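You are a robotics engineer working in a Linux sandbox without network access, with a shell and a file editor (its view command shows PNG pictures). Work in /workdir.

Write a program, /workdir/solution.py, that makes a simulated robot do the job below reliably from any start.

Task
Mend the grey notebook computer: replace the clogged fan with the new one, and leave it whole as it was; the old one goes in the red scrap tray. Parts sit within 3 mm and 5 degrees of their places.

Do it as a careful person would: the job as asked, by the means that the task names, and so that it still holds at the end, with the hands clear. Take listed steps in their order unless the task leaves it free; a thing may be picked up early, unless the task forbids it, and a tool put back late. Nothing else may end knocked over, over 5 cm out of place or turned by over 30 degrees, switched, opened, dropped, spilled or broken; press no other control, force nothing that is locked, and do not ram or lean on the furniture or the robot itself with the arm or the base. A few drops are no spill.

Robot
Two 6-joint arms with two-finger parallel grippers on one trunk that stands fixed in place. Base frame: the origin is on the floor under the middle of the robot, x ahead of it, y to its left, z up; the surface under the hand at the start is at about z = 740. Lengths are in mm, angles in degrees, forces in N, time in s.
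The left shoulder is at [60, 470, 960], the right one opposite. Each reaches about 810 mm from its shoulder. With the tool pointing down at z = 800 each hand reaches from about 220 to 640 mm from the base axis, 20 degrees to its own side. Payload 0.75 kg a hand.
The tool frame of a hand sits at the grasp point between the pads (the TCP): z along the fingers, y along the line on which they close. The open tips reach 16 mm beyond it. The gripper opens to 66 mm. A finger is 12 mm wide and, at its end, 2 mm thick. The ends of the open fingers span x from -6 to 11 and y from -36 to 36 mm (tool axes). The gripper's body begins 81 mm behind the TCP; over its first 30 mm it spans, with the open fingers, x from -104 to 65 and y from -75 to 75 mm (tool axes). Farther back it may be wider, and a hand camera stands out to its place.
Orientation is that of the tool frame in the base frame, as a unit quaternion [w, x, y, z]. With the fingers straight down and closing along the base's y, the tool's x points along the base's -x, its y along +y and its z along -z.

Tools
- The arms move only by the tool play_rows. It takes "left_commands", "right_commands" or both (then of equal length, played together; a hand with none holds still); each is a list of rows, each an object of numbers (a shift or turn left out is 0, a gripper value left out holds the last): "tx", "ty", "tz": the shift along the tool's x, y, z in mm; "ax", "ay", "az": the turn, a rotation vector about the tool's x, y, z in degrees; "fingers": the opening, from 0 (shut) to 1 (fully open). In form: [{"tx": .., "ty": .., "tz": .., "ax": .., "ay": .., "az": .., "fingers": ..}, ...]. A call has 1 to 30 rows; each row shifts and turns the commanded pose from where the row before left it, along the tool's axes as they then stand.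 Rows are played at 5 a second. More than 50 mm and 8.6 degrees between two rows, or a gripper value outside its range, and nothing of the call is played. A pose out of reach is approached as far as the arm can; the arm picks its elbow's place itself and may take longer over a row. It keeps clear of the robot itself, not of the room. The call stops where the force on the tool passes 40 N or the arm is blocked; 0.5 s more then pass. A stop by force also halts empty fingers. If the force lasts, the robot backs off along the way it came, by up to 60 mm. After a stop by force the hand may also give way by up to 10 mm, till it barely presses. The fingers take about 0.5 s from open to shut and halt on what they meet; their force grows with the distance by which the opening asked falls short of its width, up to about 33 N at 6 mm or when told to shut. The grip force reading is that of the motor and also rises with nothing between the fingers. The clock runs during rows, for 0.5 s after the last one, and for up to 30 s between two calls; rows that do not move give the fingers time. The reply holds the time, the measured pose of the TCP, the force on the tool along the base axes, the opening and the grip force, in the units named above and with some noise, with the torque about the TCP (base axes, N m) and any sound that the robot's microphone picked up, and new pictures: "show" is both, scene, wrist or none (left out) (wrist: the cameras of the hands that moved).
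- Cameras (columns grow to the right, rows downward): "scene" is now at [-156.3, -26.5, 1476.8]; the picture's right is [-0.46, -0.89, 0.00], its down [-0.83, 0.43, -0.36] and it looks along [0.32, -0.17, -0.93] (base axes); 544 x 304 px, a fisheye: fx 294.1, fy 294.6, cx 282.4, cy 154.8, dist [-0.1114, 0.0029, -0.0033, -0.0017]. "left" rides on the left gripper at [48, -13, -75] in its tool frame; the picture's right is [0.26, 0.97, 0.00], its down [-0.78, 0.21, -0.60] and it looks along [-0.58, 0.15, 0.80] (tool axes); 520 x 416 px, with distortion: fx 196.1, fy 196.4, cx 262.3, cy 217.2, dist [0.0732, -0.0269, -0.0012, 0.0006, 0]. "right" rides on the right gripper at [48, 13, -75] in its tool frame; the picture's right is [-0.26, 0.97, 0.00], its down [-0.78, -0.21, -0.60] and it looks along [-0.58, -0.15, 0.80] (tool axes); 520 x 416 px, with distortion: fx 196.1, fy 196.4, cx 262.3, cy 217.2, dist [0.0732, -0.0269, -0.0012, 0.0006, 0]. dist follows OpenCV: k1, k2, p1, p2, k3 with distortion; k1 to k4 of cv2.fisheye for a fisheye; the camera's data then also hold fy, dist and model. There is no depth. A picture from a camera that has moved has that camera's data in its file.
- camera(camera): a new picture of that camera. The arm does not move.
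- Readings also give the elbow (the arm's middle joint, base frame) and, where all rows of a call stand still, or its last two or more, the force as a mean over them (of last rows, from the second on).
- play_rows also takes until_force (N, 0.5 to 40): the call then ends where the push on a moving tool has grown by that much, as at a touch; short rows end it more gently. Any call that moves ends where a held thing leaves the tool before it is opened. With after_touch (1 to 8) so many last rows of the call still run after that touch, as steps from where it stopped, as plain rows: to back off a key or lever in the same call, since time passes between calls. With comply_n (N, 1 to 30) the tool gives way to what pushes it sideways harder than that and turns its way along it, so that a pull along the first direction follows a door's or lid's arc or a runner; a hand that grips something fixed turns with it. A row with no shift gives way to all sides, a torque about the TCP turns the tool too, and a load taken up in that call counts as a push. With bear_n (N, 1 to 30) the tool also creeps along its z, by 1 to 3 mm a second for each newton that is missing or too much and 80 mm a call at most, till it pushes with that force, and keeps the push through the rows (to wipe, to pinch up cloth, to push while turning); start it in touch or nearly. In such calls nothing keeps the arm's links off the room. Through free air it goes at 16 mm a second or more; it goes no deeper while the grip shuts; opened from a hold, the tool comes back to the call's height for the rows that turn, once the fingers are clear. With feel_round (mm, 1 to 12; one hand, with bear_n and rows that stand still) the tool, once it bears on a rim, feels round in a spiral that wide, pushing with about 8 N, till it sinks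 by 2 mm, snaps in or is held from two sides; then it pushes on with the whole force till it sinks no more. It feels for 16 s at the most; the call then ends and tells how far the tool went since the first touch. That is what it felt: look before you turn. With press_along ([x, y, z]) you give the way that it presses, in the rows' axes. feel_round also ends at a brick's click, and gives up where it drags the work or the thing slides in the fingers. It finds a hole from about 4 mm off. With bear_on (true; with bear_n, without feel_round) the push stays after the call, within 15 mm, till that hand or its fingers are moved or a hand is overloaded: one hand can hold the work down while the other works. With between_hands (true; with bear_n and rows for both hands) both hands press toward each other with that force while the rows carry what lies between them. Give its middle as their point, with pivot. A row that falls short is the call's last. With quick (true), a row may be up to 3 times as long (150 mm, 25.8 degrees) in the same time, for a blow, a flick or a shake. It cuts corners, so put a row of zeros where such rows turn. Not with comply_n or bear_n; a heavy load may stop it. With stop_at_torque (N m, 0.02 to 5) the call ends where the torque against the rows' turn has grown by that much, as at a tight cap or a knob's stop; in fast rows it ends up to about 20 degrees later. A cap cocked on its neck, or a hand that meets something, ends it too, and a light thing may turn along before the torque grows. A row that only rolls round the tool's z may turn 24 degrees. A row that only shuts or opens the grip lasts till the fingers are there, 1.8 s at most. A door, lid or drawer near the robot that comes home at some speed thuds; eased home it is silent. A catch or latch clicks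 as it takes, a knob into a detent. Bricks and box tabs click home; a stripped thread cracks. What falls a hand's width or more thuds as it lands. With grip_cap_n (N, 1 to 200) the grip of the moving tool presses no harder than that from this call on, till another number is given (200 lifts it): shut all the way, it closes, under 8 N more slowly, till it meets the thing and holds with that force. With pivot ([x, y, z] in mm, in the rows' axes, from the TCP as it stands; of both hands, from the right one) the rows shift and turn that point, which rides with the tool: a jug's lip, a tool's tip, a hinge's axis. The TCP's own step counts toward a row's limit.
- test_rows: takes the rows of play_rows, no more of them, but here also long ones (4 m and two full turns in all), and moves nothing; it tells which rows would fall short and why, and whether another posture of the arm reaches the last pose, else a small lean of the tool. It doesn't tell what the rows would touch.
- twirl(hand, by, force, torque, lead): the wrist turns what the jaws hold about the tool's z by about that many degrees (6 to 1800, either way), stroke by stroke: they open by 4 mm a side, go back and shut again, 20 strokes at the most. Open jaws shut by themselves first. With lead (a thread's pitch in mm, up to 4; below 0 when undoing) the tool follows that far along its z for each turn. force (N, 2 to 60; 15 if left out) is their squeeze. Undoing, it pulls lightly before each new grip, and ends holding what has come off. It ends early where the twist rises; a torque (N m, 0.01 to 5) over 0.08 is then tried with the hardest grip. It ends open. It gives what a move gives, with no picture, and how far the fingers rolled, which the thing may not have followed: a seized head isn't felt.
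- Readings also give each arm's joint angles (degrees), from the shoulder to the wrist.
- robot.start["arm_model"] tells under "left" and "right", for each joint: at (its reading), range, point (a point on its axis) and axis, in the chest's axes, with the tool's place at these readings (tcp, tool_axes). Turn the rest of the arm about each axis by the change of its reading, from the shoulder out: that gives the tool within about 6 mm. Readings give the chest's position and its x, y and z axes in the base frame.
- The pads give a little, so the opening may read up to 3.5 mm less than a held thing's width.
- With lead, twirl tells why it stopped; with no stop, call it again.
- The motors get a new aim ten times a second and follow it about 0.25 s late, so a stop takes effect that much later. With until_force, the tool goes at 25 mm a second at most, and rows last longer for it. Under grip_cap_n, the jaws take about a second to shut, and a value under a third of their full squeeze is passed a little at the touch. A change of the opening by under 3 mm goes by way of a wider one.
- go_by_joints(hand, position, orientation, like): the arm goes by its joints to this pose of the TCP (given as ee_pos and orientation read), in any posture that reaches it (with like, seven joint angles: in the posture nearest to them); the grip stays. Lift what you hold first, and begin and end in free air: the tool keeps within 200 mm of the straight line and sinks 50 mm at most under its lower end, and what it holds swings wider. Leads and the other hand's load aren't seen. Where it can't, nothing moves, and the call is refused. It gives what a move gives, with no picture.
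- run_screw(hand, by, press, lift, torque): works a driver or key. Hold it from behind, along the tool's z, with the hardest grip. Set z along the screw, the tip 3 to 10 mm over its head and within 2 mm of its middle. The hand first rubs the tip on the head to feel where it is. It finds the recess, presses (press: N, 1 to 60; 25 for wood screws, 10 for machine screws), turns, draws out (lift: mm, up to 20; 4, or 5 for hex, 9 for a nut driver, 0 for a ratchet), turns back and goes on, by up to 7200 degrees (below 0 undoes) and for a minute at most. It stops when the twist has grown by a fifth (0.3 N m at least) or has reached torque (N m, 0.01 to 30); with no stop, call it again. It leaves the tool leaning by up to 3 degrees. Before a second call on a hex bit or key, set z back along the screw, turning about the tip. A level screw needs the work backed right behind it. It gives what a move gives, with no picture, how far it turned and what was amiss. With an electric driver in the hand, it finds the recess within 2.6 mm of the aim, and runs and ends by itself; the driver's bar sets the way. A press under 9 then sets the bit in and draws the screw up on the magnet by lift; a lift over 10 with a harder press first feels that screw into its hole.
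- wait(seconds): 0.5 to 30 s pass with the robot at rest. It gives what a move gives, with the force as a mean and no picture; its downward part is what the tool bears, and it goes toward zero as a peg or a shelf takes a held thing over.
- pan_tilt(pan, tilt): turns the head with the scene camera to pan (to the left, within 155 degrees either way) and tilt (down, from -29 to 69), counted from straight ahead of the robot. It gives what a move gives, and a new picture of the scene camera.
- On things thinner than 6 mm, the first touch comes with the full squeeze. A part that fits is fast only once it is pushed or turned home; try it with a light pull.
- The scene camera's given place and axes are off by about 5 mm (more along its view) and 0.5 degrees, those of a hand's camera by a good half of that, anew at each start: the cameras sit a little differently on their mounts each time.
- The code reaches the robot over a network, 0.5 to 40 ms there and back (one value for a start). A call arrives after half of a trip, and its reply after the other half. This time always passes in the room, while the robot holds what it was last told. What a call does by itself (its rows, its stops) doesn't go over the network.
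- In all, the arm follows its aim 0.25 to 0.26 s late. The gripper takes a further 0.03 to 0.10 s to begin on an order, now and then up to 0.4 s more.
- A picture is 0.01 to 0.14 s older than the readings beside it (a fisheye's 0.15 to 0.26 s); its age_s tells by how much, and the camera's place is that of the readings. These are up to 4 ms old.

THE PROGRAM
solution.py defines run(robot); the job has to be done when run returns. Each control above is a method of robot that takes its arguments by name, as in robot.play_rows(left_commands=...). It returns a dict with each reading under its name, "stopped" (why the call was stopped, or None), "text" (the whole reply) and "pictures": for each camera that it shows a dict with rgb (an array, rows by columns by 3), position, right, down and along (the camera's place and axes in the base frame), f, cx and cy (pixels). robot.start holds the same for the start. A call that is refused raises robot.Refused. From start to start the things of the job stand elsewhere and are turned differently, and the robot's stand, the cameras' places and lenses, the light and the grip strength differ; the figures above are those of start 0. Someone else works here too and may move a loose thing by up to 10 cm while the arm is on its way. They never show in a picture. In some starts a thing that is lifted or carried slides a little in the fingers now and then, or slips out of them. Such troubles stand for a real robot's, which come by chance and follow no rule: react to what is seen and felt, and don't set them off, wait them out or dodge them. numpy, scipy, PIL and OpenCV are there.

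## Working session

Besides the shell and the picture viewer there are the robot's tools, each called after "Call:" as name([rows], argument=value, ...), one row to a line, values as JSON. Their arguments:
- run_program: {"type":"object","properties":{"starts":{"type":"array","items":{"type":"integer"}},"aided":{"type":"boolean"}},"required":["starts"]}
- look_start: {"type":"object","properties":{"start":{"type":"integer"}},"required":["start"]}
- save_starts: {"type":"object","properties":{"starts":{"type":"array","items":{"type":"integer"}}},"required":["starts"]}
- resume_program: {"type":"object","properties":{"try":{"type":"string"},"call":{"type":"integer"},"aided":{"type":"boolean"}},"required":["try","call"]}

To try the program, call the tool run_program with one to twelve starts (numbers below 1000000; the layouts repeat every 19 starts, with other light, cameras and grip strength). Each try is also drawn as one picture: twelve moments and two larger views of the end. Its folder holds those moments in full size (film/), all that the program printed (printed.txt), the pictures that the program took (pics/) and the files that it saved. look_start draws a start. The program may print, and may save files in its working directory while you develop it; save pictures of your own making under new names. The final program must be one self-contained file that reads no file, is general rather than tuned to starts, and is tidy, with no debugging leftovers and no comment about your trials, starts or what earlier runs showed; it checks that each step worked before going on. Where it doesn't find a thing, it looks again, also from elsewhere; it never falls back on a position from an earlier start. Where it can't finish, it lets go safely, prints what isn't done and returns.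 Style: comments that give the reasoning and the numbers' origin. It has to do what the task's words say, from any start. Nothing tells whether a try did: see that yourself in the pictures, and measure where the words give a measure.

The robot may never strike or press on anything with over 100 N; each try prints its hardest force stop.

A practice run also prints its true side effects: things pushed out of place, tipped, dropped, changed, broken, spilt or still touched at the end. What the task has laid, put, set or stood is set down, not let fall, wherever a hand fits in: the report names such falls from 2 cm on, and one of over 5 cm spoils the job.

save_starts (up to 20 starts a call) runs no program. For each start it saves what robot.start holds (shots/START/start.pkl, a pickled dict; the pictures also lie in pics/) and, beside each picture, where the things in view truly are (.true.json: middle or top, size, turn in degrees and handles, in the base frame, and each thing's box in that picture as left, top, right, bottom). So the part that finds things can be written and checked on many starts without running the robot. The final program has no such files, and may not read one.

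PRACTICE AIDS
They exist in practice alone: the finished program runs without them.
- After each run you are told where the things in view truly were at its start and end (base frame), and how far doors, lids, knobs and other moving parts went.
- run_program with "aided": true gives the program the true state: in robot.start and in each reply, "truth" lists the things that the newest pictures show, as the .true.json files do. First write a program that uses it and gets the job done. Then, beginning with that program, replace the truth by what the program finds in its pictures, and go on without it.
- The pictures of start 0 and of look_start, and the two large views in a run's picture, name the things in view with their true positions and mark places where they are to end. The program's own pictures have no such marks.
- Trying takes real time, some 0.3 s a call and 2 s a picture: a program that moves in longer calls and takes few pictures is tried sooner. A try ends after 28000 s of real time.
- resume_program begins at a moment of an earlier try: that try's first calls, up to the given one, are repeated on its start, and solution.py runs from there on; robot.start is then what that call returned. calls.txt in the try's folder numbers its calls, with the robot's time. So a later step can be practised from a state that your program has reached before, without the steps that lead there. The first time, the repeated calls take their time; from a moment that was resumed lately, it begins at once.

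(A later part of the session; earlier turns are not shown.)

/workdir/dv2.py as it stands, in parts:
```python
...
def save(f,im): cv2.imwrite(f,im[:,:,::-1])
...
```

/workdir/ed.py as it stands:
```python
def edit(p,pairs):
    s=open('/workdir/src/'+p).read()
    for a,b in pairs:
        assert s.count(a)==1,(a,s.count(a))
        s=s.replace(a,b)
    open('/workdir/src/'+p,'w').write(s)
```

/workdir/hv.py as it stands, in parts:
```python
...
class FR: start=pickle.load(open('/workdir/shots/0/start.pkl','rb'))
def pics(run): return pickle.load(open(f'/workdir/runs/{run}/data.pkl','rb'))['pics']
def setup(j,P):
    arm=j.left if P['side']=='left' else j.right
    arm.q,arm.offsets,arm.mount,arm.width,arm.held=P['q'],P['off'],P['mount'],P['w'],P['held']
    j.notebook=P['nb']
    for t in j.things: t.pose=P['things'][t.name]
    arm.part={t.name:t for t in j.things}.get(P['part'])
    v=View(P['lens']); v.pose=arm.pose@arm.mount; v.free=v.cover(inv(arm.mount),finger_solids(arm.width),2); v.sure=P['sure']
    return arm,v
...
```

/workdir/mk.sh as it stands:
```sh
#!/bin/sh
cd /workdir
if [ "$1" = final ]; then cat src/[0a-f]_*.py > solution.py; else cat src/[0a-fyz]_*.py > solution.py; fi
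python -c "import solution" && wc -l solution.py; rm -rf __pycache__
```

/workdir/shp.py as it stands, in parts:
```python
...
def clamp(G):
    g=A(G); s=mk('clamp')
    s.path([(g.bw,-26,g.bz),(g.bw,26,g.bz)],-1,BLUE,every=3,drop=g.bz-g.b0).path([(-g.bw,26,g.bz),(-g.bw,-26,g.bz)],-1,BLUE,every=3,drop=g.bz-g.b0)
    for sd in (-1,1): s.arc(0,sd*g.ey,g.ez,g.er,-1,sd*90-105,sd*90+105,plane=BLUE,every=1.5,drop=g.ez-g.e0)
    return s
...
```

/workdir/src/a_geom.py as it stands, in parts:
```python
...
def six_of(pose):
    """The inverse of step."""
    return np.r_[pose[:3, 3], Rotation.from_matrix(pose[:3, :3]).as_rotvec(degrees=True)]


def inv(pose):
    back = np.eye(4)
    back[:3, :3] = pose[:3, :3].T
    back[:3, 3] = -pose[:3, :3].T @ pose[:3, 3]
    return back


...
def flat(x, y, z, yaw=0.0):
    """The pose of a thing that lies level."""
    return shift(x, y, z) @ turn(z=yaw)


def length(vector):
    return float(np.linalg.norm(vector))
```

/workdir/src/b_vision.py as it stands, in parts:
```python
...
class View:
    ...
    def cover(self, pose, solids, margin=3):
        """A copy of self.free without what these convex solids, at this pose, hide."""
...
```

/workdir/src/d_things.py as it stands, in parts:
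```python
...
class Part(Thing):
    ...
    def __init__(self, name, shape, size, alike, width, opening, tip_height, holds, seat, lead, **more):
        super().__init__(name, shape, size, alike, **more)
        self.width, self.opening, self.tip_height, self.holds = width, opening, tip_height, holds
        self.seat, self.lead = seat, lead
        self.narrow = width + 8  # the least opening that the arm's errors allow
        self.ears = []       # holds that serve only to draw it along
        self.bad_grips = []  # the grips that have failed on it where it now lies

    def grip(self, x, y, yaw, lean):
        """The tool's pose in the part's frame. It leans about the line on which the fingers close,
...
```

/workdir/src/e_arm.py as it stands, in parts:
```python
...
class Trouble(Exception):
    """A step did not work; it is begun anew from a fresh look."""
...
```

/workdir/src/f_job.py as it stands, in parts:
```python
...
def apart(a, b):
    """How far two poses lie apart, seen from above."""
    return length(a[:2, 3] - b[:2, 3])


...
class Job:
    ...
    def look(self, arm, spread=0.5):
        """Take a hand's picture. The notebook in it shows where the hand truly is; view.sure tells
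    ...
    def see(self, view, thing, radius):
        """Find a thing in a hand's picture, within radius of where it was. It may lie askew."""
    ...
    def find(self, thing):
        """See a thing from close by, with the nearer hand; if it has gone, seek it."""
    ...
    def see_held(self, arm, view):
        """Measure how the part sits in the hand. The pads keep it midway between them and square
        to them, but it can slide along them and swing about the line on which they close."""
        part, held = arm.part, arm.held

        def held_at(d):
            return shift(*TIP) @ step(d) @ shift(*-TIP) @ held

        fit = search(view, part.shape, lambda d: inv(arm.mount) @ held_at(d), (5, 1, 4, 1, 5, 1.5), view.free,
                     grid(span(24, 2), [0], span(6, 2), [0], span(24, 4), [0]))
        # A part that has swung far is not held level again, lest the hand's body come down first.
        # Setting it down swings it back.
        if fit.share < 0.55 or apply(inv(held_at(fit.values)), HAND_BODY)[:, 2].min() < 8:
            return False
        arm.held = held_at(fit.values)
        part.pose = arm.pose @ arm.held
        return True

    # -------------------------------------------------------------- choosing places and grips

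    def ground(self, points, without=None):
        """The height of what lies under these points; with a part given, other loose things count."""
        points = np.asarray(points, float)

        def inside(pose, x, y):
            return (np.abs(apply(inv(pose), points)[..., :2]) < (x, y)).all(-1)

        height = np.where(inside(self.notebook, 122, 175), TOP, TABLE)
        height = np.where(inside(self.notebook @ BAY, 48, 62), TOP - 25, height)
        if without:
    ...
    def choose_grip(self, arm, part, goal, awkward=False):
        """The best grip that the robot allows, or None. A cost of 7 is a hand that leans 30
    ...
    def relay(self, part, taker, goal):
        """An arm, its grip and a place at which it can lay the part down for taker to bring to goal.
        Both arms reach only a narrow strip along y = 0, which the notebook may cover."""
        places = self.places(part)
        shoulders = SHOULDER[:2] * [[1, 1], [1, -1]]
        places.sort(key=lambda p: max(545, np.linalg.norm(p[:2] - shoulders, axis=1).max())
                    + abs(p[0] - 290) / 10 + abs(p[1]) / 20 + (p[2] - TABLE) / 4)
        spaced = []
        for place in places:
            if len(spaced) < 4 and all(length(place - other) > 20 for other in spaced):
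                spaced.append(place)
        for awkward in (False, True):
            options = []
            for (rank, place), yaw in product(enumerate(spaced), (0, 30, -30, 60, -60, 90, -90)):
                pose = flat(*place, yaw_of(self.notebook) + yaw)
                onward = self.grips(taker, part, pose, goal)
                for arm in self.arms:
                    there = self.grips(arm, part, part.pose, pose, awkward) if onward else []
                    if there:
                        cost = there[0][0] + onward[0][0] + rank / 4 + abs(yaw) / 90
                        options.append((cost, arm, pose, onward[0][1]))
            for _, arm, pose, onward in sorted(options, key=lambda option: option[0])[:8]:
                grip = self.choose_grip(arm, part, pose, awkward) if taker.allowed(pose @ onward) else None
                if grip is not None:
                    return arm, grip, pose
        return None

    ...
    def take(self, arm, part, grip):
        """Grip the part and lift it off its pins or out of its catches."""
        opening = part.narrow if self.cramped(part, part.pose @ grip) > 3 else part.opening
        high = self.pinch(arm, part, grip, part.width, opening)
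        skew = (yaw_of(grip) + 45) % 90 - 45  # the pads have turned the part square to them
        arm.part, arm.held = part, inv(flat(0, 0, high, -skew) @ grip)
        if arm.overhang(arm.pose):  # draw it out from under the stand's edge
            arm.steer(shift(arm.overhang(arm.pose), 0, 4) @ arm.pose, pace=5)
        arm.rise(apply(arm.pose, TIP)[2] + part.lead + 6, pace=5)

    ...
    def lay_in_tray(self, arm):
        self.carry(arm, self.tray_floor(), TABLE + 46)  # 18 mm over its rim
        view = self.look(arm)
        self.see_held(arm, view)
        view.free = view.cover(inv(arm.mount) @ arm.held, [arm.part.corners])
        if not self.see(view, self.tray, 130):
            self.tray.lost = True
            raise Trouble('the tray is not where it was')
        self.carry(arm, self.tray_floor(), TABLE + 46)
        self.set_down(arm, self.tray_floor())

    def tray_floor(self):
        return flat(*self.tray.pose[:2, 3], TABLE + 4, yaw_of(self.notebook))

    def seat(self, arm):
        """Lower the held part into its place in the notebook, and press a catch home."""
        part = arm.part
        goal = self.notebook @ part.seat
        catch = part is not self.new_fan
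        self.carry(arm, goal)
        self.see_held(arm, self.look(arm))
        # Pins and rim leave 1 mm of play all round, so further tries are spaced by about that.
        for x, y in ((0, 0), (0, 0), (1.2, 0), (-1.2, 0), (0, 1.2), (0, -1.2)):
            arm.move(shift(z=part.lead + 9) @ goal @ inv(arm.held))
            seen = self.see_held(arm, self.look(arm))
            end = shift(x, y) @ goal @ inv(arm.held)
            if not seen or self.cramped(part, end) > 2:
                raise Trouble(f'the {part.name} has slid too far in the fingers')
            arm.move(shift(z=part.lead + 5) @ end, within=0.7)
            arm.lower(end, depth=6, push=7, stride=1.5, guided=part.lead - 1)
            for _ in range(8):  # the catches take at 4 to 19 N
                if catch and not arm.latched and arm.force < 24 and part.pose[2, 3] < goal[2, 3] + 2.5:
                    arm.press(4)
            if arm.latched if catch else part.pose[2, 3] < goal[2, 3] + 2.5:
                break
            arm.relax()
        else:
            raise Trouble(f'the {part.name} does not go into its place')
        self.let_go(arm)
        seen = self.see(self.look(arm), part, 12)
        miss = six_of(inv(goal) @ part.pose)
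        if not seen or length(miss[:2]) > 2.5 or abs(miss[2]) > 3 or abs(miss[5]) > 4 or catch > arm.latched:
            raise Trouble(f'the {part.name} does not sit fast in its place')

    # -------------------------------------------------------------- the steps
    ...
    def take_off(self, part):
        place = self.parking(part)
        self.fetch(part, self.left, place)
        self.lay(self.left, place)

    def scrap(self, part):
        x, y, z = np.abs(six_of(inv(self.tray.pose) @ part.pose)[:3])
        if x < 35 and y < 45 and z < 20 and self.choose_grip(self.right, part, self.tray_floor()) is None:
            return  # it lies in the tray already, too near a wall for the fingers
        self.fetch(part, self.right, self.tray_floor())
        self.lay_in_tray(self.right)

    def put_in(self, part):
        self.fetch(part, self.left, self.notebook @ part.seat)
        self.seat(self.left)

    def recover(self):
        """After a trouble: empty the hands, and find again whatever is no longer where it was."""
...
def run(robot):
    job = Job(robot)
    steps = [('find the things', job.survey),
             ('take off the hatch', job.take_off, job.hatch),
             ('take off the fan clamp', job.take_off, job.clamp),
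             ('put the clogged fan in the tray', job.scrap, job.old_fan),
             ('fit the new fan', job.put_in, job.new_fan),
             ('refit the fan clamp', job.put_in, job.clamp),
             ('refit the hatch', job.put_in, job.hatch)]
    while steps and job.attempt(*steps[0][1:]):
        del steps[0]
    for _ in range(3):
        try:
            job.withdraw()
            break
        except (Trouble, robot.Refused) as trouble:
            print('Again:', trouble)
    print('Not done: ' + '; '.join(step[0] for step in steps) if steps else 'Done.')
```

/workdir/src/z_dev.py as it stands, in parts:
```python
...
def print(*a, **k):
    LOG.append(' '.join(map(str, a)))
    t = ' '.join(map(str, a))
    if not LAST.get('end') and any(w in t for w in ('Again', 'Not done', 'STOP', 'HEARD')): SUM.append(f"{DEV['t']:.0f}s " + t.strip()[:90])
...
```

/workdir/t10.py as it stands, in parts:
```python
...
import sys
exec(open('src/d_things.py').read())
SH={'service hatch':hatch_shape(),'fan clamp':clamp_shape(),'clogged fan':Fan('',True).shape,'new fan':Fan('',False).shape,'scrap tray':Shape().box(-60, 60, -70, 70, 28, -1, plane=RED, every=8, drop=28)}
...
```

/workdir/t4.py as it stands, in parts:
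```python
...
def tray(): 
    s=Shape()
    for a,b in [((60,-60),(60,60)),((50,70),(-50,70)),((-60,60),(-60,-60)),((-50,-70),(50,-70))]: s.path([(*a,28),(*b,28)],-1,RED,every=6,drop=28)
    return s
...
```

```bash
cd /workdir && python - <<'E'
from PIL import Image
fs=['runs/026_start8/film/09_478s.png','runs/026_start8/pics/322_scene.png','runs/026_start8/film/10_559s.png','runs/022_start8/film/08_505s.png']
ims=[]
for f in fs:
    im=Image.open(f).convert('RGB'); w,h=im.size; print(f,im.size)
    s=w/544
    ims.append(im.crop((int(240*s),int(140*s),int(330*s),int(210*s))).resize((540,420),Image.BICUBIC))
im=Image.open('runs/026_start8/pics/365_left.png').convert('RGB'); ims.append(im.resize((540,420)))
import glob
f=sorted(glob.glob('runs/026_start8/pics/*_left.png'))[8]; print(f); ims.append(Image.open(f).convert('RGB').resize((540,420)))
out=Image.new('RGB',(1620,840))
for i,im in enumerate(ims): out.paste(im,(540*(i%3),420*(i//3)))
out.save('pics/v.png')
E
```

```text
runs/026_start8/film/09_478s.png (640, 400)
runs/026_start8/pics/322_scene.png (544, 304)
runs/026_start8/film/10_559s.png (640, 400)
runs/022_start8/film/08_505s.png (640, 400)
runs/026_start8/pics/381_left.png
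```

View /workdir/pics/v.png

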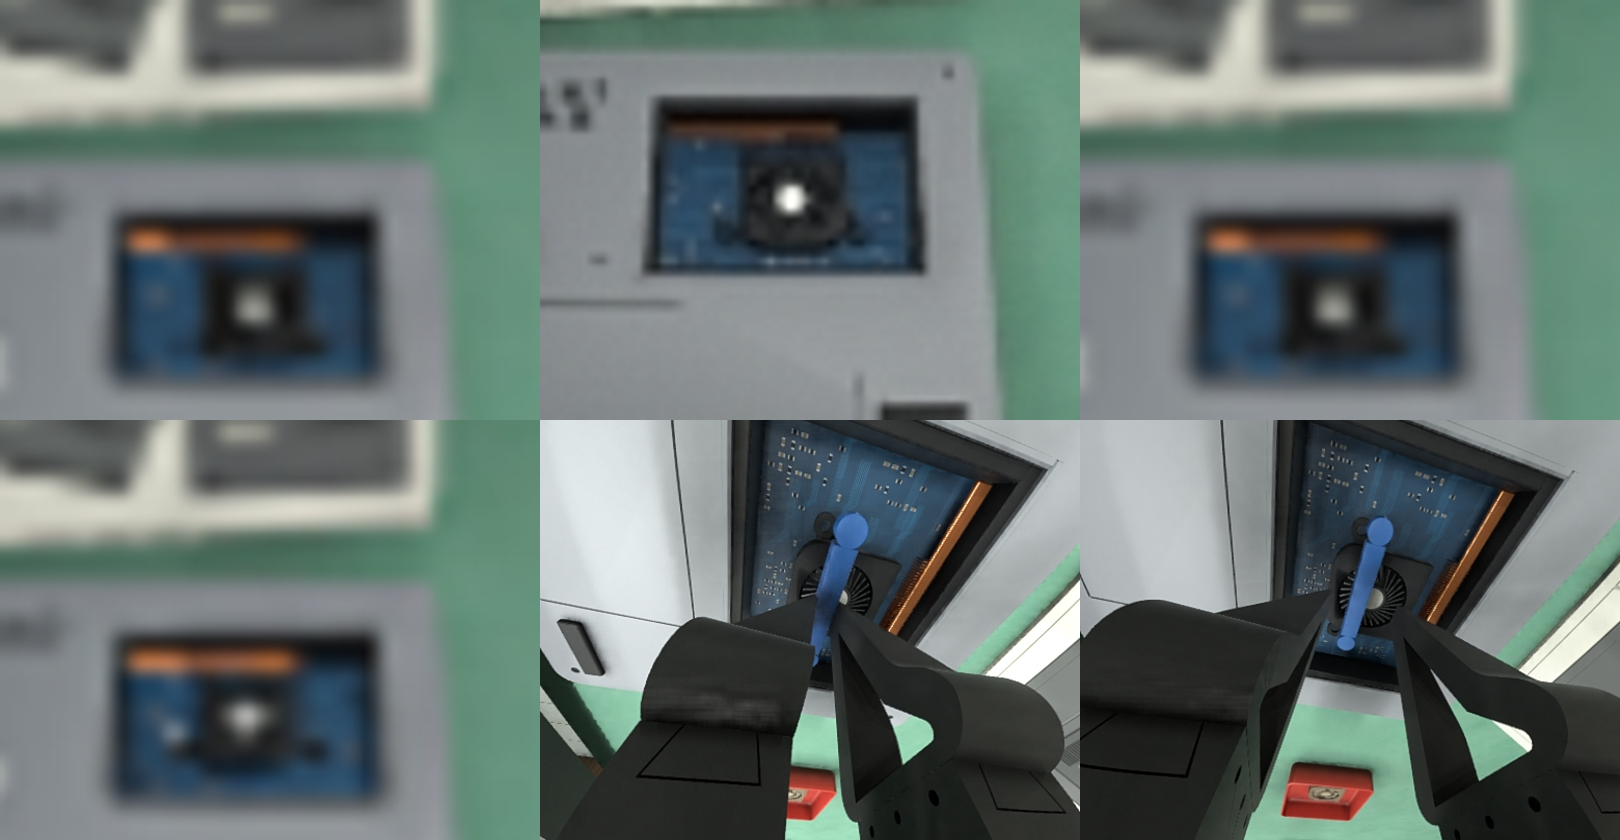

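```bash
cd /workdir && cat hv.py dv2.py ed.py | head -120; ls runs | tr '\n' ' '
```

```text
# offline harness: the program's own Job on stored pictures
import pickle,glob,json,time
for f in sorted(glob.glob('/workdir/src/[a-f]_*.py')): exec(open(f).read())
np.set_printoptions(precision=1,suppress=True,linewidth=200)
class FR: start=pickle.load(open('/workdir/shots/0/start.pkl','rb'))
def pics(run): return pickle.load(open(f'/workdir/runs/{run}/data.pkl','rb'))['pics']
def setup(j,P):
    arm=j.left if P['side']=='left' else j.right
    arm.q,arm.offsets,arm.mount,arm.width,arm.held=P['q'],P['off'],P['mount'],P['w'],P['held']
    j.notebook=P['nb']
    for t in j.things: t.pose=P['things'][t.name]
    arm.part={t.name:t for t in j.things}.get(P['part'])
    v=View(P['lens']); v.pose=arm.pose@arm.mount; v.free=v.cover(inv(arm.mount),finger_solids(arm.width),2); v.sure=P['sure']
    return arm,v
def err(P,name,pose,h):
    t=P['truth'].get({'scrap tray':'red scrap tray'}.get(name,name)); n=P['truth'].get('grey notebook computer')
    if t is None: return None
    mine=apply(inv(P['nb']),apply(pose,[0,0,h/2])); true=np.array(t['centre'])-[n['centre'][0],n['centre'][1],778]
    return np.r_[mine-true,(yaw_of(inv(P['nb'])@pose)-90-t['yaw']+90)%180-90,tilt_of(pose),t['tilt']],true
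RUNS=sorted(x.split('/')[-1] for x in glob.glob('/workdir/runs/01[34]_*'))
import pickle,glob,json,time
for f in sorted(glob.glob('/workdir/src/[abc]_*.py')): exec(open(f).read())
np.set_printoptions(precision=2,suppress=True,linewidth=200)
def T(p,R):
    M=np.eye(4); M[:3,:3]=R; M[:3,3]=p; return M
def save(f,im): cv2.imwrite(f,im[:,:,::-1])
def tile(ims,cols,f):
    ims=list(ims)
    while len(ims)%cols: ims.append(np.zeros_like(ims[0]))
    save(f,np.vstack([np.hstack(ims[i:i+cols]) for i in range(0,len(ims),cols)]))
def draw(view,items,s=1.,free=None,txt='',crop=None,gamma=.75):
    im=(255*(view.lens['rgb']/255.)**gamma).astype(np.uint8)
    if free is not None: im[free==0]=im[free==0]*[1,.7,.7]+[0,0,0]
    im=cv2.resize(im,None,fx=s,fy=s,interpolation=cv2.INTER_CUBIC)
    for it in items:
        shape,pose=it[:2]; fr=it[2] if len(it)>2 else (view.free if free is None else free)
        pts,at,n,se,pl=shape.seen(view,pose,fr)
        if len(pts)==0: continue
        off,found=find_edges(view,at,n,se,pl,2)
        for a,o,f in zip(at,off,found):
            cv2.circle(im,tuple(np.round(((a+.5)*s-.5)*16).astype(int)),16 if s>1.5 else 10,(0,255,0) if f and abs(o)<1.2 else (255,0,0),-1,cv2.LINE_AA,4)
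    if crop is not None:
        (x,y),h=crop; x=int(np.clip(x*s-h,0,im.shape[1]-2*h)); y=int(np.clip(y*s-h,0,im.shape[0]-2*h)); im=im[y:y+2*h,x:x+2*h].copy()
    cv2.putText(im,txt,(3,14),0,.45,(255,255,0),1,cv2.LINE_AA)
    return im
def pics(run): return pickle.load(open(f'/workdir/runs/{run}/data.pkl','rb'))['pics']
CAL=['009_start%d'%s for s in (1,2,4,7,12,15,17)]
def tru(P,name):
    for x in P['truth']:
        if x['name']==name and 'centre' in x: return x
def edit(p,pairs):
    s=open('/workdir/src/'+p).read()
    for a,b in pairs:
        assert s.count(a)==1,(a,s.count(a))
        s=s.replace(a,b)
    open('/workdir/src/'+p,'w').write(s)
002_start1 003_start0 004_start0 004_start1 005_start0 006_start0 007_start0 008_start0 009_start1 009_start12 009_start15 009_start17 009_start2 009_start4 009_start6 009_start7 010_start6 011_start6 012_start0 013_start0 013_start2 013_start6 014_start1 014_start11 014_start12 014_start13 014_start15 014_start16 014_start18 014_start3 014_start4 014_start5 014_start8 014_start9 015_start10 015_start11 015_start12 015_start14 015_start15 015_start17 015_start18 015_start19 015_start21 015_start4 015_start7 015_start8 016_start20 016_start22 016_start23 016_start24 016_start25 016_start26 016_start27 016_start28 016_start29 016_start30 016_start31 016_start32 017_start25 018_start25 018_start33 018_start34 018_start35 018_start36 018_start37 018_start38 018_start39 018_start40 018_start41 018_start42 018_start43 019_start25 020_start25 021_start25 022_start0 022_start1 022_start10 022_start11 022_start2 022_start3 022_start4 022_start5 022_start6 022_start7 022_start8 022_start9 023_start6 024_start6 025_start6 026_start8 
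```

```bash
cd /workdir && cat > t23.py <<'E'
from hv import *
import sys
j=Job(FR)
runs=sorted(x.split('/')[-1] for x in glob.glob('runs/01[568]_*')+glob.glob('runs/022_*')+glob.glob('runs/026_*'))
_bf=Job.best_fit; L={}
def bf(s,*a,**k):
    o=_bf(s,*a,**k); L['f']=o[0]; return o
Job.best_fit=bf
for run in runs:
    Ps=pics(run); out=[]
    for i,P in enumerate(Ps):
        if P.get('seen',[0])[0]!='fan clamp' or P['things']['new fan'] is None: continue
        nb=P['nb']
        if apart(P['things']['new fan'],nb@j.new_fan.seat)>3 or apart(P['seen'][1],nb@j.clamp.seat)>15: continue
        arm,v=setup(j,P); j.clamp.pose=P['seen'][1]
        v.free=v.cover(inv(v.pose)@j.clamp.pose,[j.clamp.corners],1)
        j.new_fan.pose=nb@j.new_fan.seat
        ok=j.see(v,j.new_fan,12); m=six_of(inv(nb@j.new_fan.seat)@j.new_fan.pose)
        out.append(f"{'H' if P['part'] else 'S'} {int(ok)} {L['f'].share:.2f} n{L['f'].count} {m[[0,1,2,5]]}")
    print(run,' | '.join(out),flush=True)
E
python t23.py
```

```text
015_start10 H 1 0.98 n62 [-0.1  0.7 -0.4  0.5] | H 1 1.00 n39 [-0.4  1.  -0.3 -0.1] | S 1 0.98 n57 [ 0.2  0.8 -0.1  0.8]
015_start11 H 1 1.00 n62 [ 0.3 -0.1 -0.3  0.8] | H 1 0.98 n47 [ 0.2  0.3 -0.7  0.6] | S 1 1.00 n59 [ 0.   0.2 -0.4 -1.7]
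015_start12 H 1 1.00 n66 [ 0.2 -0.3 -0.1  0.4] | H 1 1.00 n36 [ 0.   0.  -0.3 -1.2] | H 1 1.00 n45 [ 0.   0.2 -0.8  0.6] | S 1 0.95 n60 [-0.6 -0.3 -0.   1.5]
015_start14 H 1 0.98 n61 [ 0.3 -0.2 -0.6  0.5] | H 1 0.98 n45 [ 0.1 -0.  -0.8  0.4] | S 1 0.97 n59 [-0.1 -0.3  0.1  1. ]
015_start15 H 1 1.00 n49 [-0.1 -0.3 -0.6  0.8] | H 1 1.00 n39 [-0.2 -0.1 -0.6  0.8] | S 1 0.93 n54 [-0.3 -0.1 -0.6 -0.4]
015_start17 H 1 1.00 n64 [-0.6  0.2 -0.3  0.9] | H 1 1.00 n42 [-0.8  0.5 -0.3  1.1] | S 1 1.00 n61 [ 0.2 -0.2  0.   1. ]
015_start18 H 1 0.97 n73 [  0.7   0.8  -1.3 -74.4] | H 1 0.98 n48 [-0.   0.4 -0.5  0.6] | S 1 0.97 n61 [-0.3  0.1 -0.2  1.3]
015_start19 H 1 1.00 n64 [ 0.   0.1 -0.3  0.5] | H 1 0.98 n48 [ 0.1  0.5 -0.8  0.5] | S 1 0.98 n60 [-0.3  0.1  0.4  1.3]
015_start21 H 1 1.00 n57 [ 0.4  0.1 -1.1  0.5] | H 1 1.00 n40 [ 0.1  0.1 -0.8 -0.1] | S 1 1.00 n56 [ 0.2 -0.2  0.2  0.5]
015_start4 H 1 0.98 n61 [-0.3  0.  -0.1  0.3] | H 1 0.97 n40 [-0.4  0.5 -0.7  1. ] | S 1 1.00 n56 [-0.7 -0.1  0.3  1.4]
015_start7 H 1 0.99 n67 [ 0.4  0.  -0.1  0.7] | H 1 1.00 n45 [ 0.5  0.6 -0.8  0.7] | S 1 0.95 n61 [0.1 0.1 0.2 1.1]
015_start8 H 1 1.00 n65 [ 0.  -0.4 -0.2  0.6] | H 1 1.00 n59 [ 0.  -0.4 -0.3  0.4] | S 1 0.97 n71 [ 0.3 -0.3 -0.1  0.8]
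016_start20 H 1 1.00 n64 [-0.4  0.1 -0.5  0.6] | H 1 1.00 n46 [-0.7  0.2 -0.2 -0.4] | S 1 0.95 n59 [-0.8 -0.1  0.2  1.3]
016_start22 H 1 0.80 n50 [ -0.3  -0.3   1.1 135.2] | H 1 1.00 n48 [-0.4 -0.5  0.7 -0.9] | H 1 0.98 n43 [-0.4 -0.4  0.7 -0.9] | S 1 1.00 n63 [-0.3 -0.3  0.6 -0.4]
016_start23 H 1 1.00 n61 [-0.1  0.3 -0.2  0.5] | H 1 1.00 n47 [-0.2  0.5 -0.5  0.7] | S 1 0.98 n58 [-0.5  0.3  0.1  1.1]
016_start24 H 1 1.00 n63 [ 0.1 -0.4 -0.5  0.2] | H 1 1.00 n43 [-0.2 -0.2 -0.8 -1.5] | S 1 0.97 n59 [-0.3 -0.6 -0.   1.1]
016_start25 
016_start26 H 1 1.00 n69 [-0.5  0.4 -0.1  0.6] | H 1 1.00 n54 [-0.7  0.5  0.   0.7] | H 1 1.00 n53 [-0.9  0.3  0.8 -0.6] | H 1 0.94 n48 [-1.   0.3  0.9 -0.5] | S 1 0.98 n62 [-0.8  0.3  0.5 -0.2]
016_start27 H 1 0.99 n67 [ 0.4 -0.5 -0.   0.5] | H 1 0.98 n46 [  0.   -0.2  -0.2 -79.2] | H 1 1.00 n50 [ 0.1 -0.3 -0.2  1. ] | S 1 1.00 n56 [ 0.2 -0.1 -0.1  1. ] | S 1 1.00 n73 [ 0.7 -0.   0.3  0.3] | S 1 0.99 n71 [ 0.1 -0.1  1.   0.5] | S 1 1.00 n66 [ 0.  -0.1  0.7 -0.1] | H 1 0.89 n53 [-0.1  0.1  1.5 -3.6] | H 1 0.93 n44 [-0.  -0.4  0.7 -0.5] | S 1 1.00 n64 [ 0.1 -0.1  0.6  0.1]
016_start28 H 1 1.00 n63 [-0.5  0.2 -0.2  0.6] | H 1 1.00 n37 [-0.6  0.6 -0.6  0.3] | S 1 1.00 n56 [-0.3  0.1  0.   0.6]
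016_start29 H 1 1.00 n61 [-0.3  0.2 -0.4  0.4] | H 1 1.00 n45 [-0.6  0.2 -0.5  0.8] | S 1 1.00 n60 [-0.5  0.6 -0.3 -1.5]
016_start30 H 1 1.00 n66 [-0.4  0.6 -0.   0.7] | H 1 1.00 n44 [-0.5  1.2 -0.8  1. ] | S 1 1.00 n58 [-0.6  0.7 -0.1  1.3] | S 1 0.99 n69 [0.2 0.7 0.2 0.3] | S 1 1.00 n68 [-0.5  0.6  0.7  0.1] | S 1 1.00 n68 [-0.6  0.6  0.4 -0.2] | H 0 0.00 n0 [0. 0. 0. 0.] | H 1 0.98 n51 [-0.6  0.5  0.7 -0.5] | S 1 1.00 n65 [-0.6  0.5  0.4 -0.2]
016_start31 H 1 1.00 n60 [ 0.5 -0.1 -0.8  0.9] | H 1 0.98 n44 [ 0.2  0.1 -0.5  1. ] | S 1 0.98 n58 [ 0.1 -0.1  0.1  1.1]
016_start32 H 1 0.98 n65 [ 0.4 -0.2 -0.2  0.8] | H 1 0.98 n49 [ 0.3  0.1 -0.6  0.8] | S 1 0.98 n61 [ 0.2 -0.2 -0.   1. ]
018_start25 H 1 1.00 n43 [-0.9  0.7  1.2 -0.5] | H 1 0.98 n45 [-0.9  0.5  1.  -0.4] | S 1 1.00 n63 [-0.8  0.3  0.6  0. ]
018_start33 H 0 0.00 n0 [0. 0. 0. 0.] | H 1 1.00 n51 [ 0.  -0.4  0.8 -0.5] | H 1 0.95 n38 [ 0.  -0.5  0.8 -0.2] | S 1 0.98 n56 [ 0.2 -0.1  0.4  0.1]
018_start34 H 1 1.00 n60 [ 0.5 -0.1 -0.4  0.5] | H 1 0.98 n49 [ 0.3  0.  -0.6  0.7] | S 1 1.00 n65 [ 0.3  0.  -0.1  1.7]
018_start35 H 1 1.00 n46 [-0.  -0.4  0.8 -0.5] | H 1 0.96 n50 [-0.  -0.5  0.7 -0.7] | H 1 1.00 n45 [-0.1 -0.3  1.  -0.6] | H 1 0.96 n45 [ 0.  -0.6  0.4 -0.4] | S 1 0.98 n61 [ 0.1 -0.5  0.4  0.3]
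018_start36 H 1 0.88 n56 [-1.   0.5  1.3 -5.3] | H 1 0.98 n47 [-0.9 -0.1  0.8 -0.9] | S 1 1.00 n60 [ 0.3 -0.   0.5 -0.1]
018_start37 H 1 1.00 n55 [ 0.   0.1  0.7 -0.8] | H 1 0.96 n54 [ 0.   0.1  0.6 -0.7] | S 1 0.98 n63 [ 0.2  0.2  0.4 -0.3] | S 1 1.00 n70 [0.7 0.3 0.3 0.2] | S 1 1.00 n75 [ 0.2  0.4  0.7 -1. ] | S 1 1.00 n68 [0.1 0.4 0.7 0.1] | H 1 1.00 n57 [ 0.   0.1  0.8 -0.9] | H 1 0.98 n49 [ 0.1  0.2  0.7 -0.7] | S 1 1.00 n56 [ 0.2  0.3  0.6 -0.2]
018_start38 H 1 1.00 n55 [-0.2 -0.5  0.9 -1.1] | H 1 1.00 n43 [-0.2 -0.6  0.8 -1. ] | S 1 1.00 n58 [-0.1 -0.4  0.6 -0.5]
018_start39 H 1 1.00 n52 [ 0.  -0.3  0.9 -0.4] | H 1 0.98 n45 [-0.  -0.4  0.8 -0.6] | H 1 0.98 n41 [-0.  -0.4  0.8 -0.5] | S 1 0.98 n61 [ 0.  -0.3  0.7  0.2] | S 1 1.00 n71 [ 0.6 -0.3  0.4  0.1] | S 1 1.00 n68 [ 0.  -0.2  1.1  0. ] | S 1 1.00 n65 [ 0.  -0.4  0.5  0.5] | H 1 0.84 n57 [-0.3  0.   1.7 -5.2] | H 1 0.96 n51 [-0.1 -0.5  0.9 -0.5] | S 1 1.00 n62 [-0.  -0.4  0.7  0.3]
018_start40 H 1 1.00 n53 [-0.9  0.5  1.1 -0.7] | H 1 0.92 n49 [-0.9  0.4  0.8 -0.6] | H 1 0.98 n47 [-0.8 -0.5  1.1 -0.7] | H 1 0.96 n46 [-1.  -0.6  0.3 -0.7] | S 1 0.98 n60 [-0.1 -0.5  0.3 -0.2]
018_start41 H 1 1.00 n50 [-0.8  0.   0.9 -0.9] | H 1 0.96 n51 [-0.8 -0.   0.7 -1. ] | S 1 1.00 n55 [-0.3 -0.   0.4 -0.2]
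018_start42 H 1 1.00 n47 [-1.   0.1  0.9 -0.5] | H 1 0.98 n48 [-1.  -0.   0.7 -0.5] | S 1 1.00 n62 [-0.5  0.2  0.5 -0. ]
018_start43 H 1 1.00 n46 [-0.2  0.1  1.2 -1.2] | H 1 0.98 n52 [-0.1 -0.2  0.7 -0.7] | S 1 1.00 n64 [-0.1 -0.1  0.5 -0.4]
022_start0 H 1 1.00 n51 [-0.8  0.3  0.9 -0.6] | H 1 0.98 n51 [-0.8  0.3  0.8 -0.6] | S 1 0.99 n68 [-0.7  0.4  0.7 -0.2]
022_start1 H 1 1.00 n50 [-0.1 -0.3  0.9 -0.6] | H 1 0.96 n53 [-0.1 -0.4  0.9 -0.7] | S 1 1.00 n59 [ 0.  -0.3  0.7  0.3] | S 1 1.00 n72 [ 0.5 -0.1  0.4  0.3] | S 1 0.99 n69 [-0.  -0.1  1.1  0.7] | S 1 1.00 n60 [ 0.  -0.1  0.9  1. ] | H 1 0.98 n53 [-0.1 -0.3  1.1 -0.7] | H 1 1.00 n43 [-0.1 -0.4  0.8 -0.6] | S 1 1.00 n62 [ 0.1 -0.4  0.5  0.5]
022_start10 H 1 1.00 n52 [-0.1 -0.4  0.6 -0.5] | H 1 0.96 n52 [-0.2 -0.5  0.8 -0.8] | S 1 1.00 n60 [-0.1 -0.4  0.5  0. ]
022_start11 H 1 0.98 n50 [ 0.2  0.2  0.7 -0.3] | H 1 0.96 n48 [ 0.2  0.1  0.7 -0.6] | S 1 0.99 n70 [0.3 0.2 0.7 0. ]
022_start2 H 1 0.98 n56 [-0.6 -0.5  0.8 -0.7] | H 1 0.93 n43 [-0.7 -0.6  0.8 -0.8] | H 1 0.97 n40 [-0.7 -0.5  0.7 -0.7] | S 1 0.98 n64 [-0.6 -0.5  0.6  0. ]
022_start3 H 1 1.00 n52 [-0.7  0.1  0.7 -0.8] | H 1 0.94 n53 [-0.8 -0.1  0.7 -1. ] | S 1 1.00 n61 [-0.6  0.1  0.5 -0. ]
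022_start4 H 1 1.00 n44 [-0.6  0.7  1.  -0.7] | H 1 0.92 n49 [-0.6  0.4  0.9 -0.7] | S 1 0.98 n55 [-0.5  0.5  0.6  0.1]
022_start5 
022_start6 
022_start7 H 1 1.00 n51 [-0.8  0.5  0.7 -0.5] | H 1 0.96 n48 [-0.8  0.4  0.6 -0.2] | S 1 0.98 n59 [-0.7  0.5  0.4  0. ]
022_start8 
022_start9 H 1 1.00 n47 [-0.  -0.   0.8 -0.7] | H 1 0.96 n46 [-0.  -0.1  0.7 -0.9] | S 1 0.98 n64 [ 0.  -0.   0.6 -0.5]
026_start8 H 0 0.00 n0 [0. 0. 0. 0.] | H 0 0.00 n0 [0. 0. 0. 0.] | S 1 0.58 n65 [-3.4 -7.7 -9.9 13.1]
```

```bash
cd /workdir && cp -r src old/src_v5 && python - <<'E'
from ed import edit
edit('d_things.py',[("""        self.bad_grips = []  # the grips that have failed on it where it now lies
""","""        self.bad_grips = []  # the grips that have failed on it where it now lies
        self.seated = False  # whether it has been seen in its seat since it was last taken
""")])
edit('f_job.py',[
("""        part.pose = arm.pose @ arm.held
        return True
""","""        part.pose = arm.pose @ arm.held
        return True

    def see_seated(self, view, part):
        \"\"\"Whether a part is in its seat, a little more strictly than the task's 3 mm and 5 degrees.\"\"\"
        seen = self.see(view, part, 12)
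        miss = np.abs(six_of(inv(self.notebook @ part.seat) @ part.pose))
        part.seated = seen and length(miss[:2]) < 2.5 and miss[2] < 3 and miss[5] < 4
        return part.seated

    def in_tray(self, part):
        \"\"\"A fan's middle comes no nearer than half its 54 mm to the tray's walls.\"\"\"
        return (np.abs(six_of(inv(self.tray.pose) @ part.pose)[:3]) < (35, 45, 20)).all()
"""),
("""        arm.part, arm.held = part, inv(flat(0, 0, high, -skew) @ grip)
""","""        arm.part, arm.held, part.seated = part, inv(flat(0, 0, high, -skew) @ grip), False
"""),
("""        \"\"\"Lower the held part into its place in the notebook, and press a catch home.\"\"\"
""","""        \"\"\"Lower the held part into its place in the notebook, and press a catch home. Returns
        the picture that shows it there.\"\"\"
"""),
("""        seen = self.see(self.look(arm), part, 12)
        miss = six_of(inv(goal) @ part.pose)
        if not seen or length(miss[:2]) > 2.5 or abs(miss[2]) > 3 or abs(miss[5]) > 4 or catch > arm.latched:
            raise Trouble(f'the {part.name} does not sit fast in its place')
""","""        view = self.look(arm)
        if not self.see_seated(view, part) or (catch and not arm.latched):
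            raise Trouble(f'the {part.name} does not sit fast in its place')
        return view
"""),
("""        x, y, z = np.abs(six_of(inv(self.tray.pose) @ part.pose)[:3])
        if x < 35 and y < 45 and z < 20 and self.choose_grip(self.right, part, self.tray_floor()) is None:
            return  # it lies in the tray already, too near a wall for the fingers
""","""        if self.in_tray(part) and self.choose_grip(self.right, part, self.tray_floor()) is None:
            return  # it has slipped into the tray, too near a wall for the fingers
"""),
("""        self.seat(self.left)

""","""        return self.seat(self.left)

    def clamp_fan(self, clamp):
        \"\"\"The clamp snaps on just as well over a fan that has meanwhile left its pins. If so, both
        are fitted anew.\"\"\"
        if not self.new_fan.seated:
            if clamp.seated:
                self.take_off(clamp)
            self.find(self.new_fan)
            self.put_in(self.new_fan)
        view = self.put_in(clamp)
        view.free = view.cover(inv(view.pose) @ clamp.pose, [clamp.corners], 1)
        if not self.see_seated(view, self.new_fan):
            raise Trouble('the new fan has left its pins')

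    def check_tray(self, part):
        \"\"\"Someone else works here too, and the tray and what lies in it are loose.\"\"\"
        self.find(self.tray)
        self.find(part)
        if not self.in_tray(part):
            self.scrap(part)

"""),
("""             ('refit the fan clamp', job.put_in, job.clamp),
             ('refit the hatch', job.put_in, job.hatch)]
""","""             ('clamp the new fan', job.clamp_fan, job.clamp),
             ('refit the hatch', job.put_in, job.hatch),
             ('see that the clogged fan is still in the tray', job.check_tray, job.old_fan)]
"""),
("""        \"\"\"An arm, its grip and a place at which it can lay the part down for taker to bring to goal.
        Both arms reach only a narrow strip along y = 0, which the notebook may cover.\"\"\"""",
"""        \"\"\"An arm, its grip and a place at which it can lay the part down for taker to bring to goal,
        or None. Both arms reach only a narrow strip along y = 0, which the notebook may cover.\"\"\""""),
])
E
cat > inj/x_seated.py <<'E'
_r0=Job.survey
def _r1(j):
    _r0(j); j.new_fan.seated=True
Job.survey=_r1
E
python mkres.py 022_start8 279 5 inj/x_seated.py; ./mk.sh
```

```text
1502 solution.py
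```

Call:
resume_program(try="022_start8", call=279, aided=true)

```text
start 8: the program ran to its end; ended at 1171 s after 407 calls; force stops 0; side effects: none; picture: runs/027_start8/film.png
truly, at the start (base frame, mm): new fan middle [456.0, -211.0, 745.0], turned -45.0 degrees; service hatch middle [375.0, 0.0, 782.0], turned -90.0 degrees; red scrap tray top [410.0, -350.0, 744.0], turned -90.0 degrees; grey notebook computer middle [340.0, 75.0, 764.0], turned -90.0 degrees; red scrap tray middle [410.0, -350.0, 754.0], turned -90.0 degrees; leaflet middle [611.0, 110.0, 873.0], turned -86.0 degrees
truly, at the end (base frame, mm): service hatch middle [375.0, 0.0, 782.0], turned -90.0 degrees; clogged fan middle [412.0, -350.0, 749.0], turned -89.0 degrees; red scrap tray top [410.0, -350.0, 744.0], turned -90.0 degrees; red scrap tray middle [410.0, -350.0, 754.0], turned -90.0 degrees; blue test mainboard middle [430.0, -830.0, 765.0], turned -90.0 degrees; grey notebook computer middle [340.0, 75.0, 764.0], turned -90.0 degrees
532s Again: the fan clamp is not where it was | 587s 65 snap | 590s Again: the new fan has left its pins | 613s 84 pop | 700s Again: the grip on the new fan failed | 751s Again: the grip on the new fan failed | 804s Again: the grip on the new fan failed | 864s Again: the grip on the new fan failed | 915s Again: the grip on the new fan failed | 1103s 362 snap | 1148s 395 snap
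```

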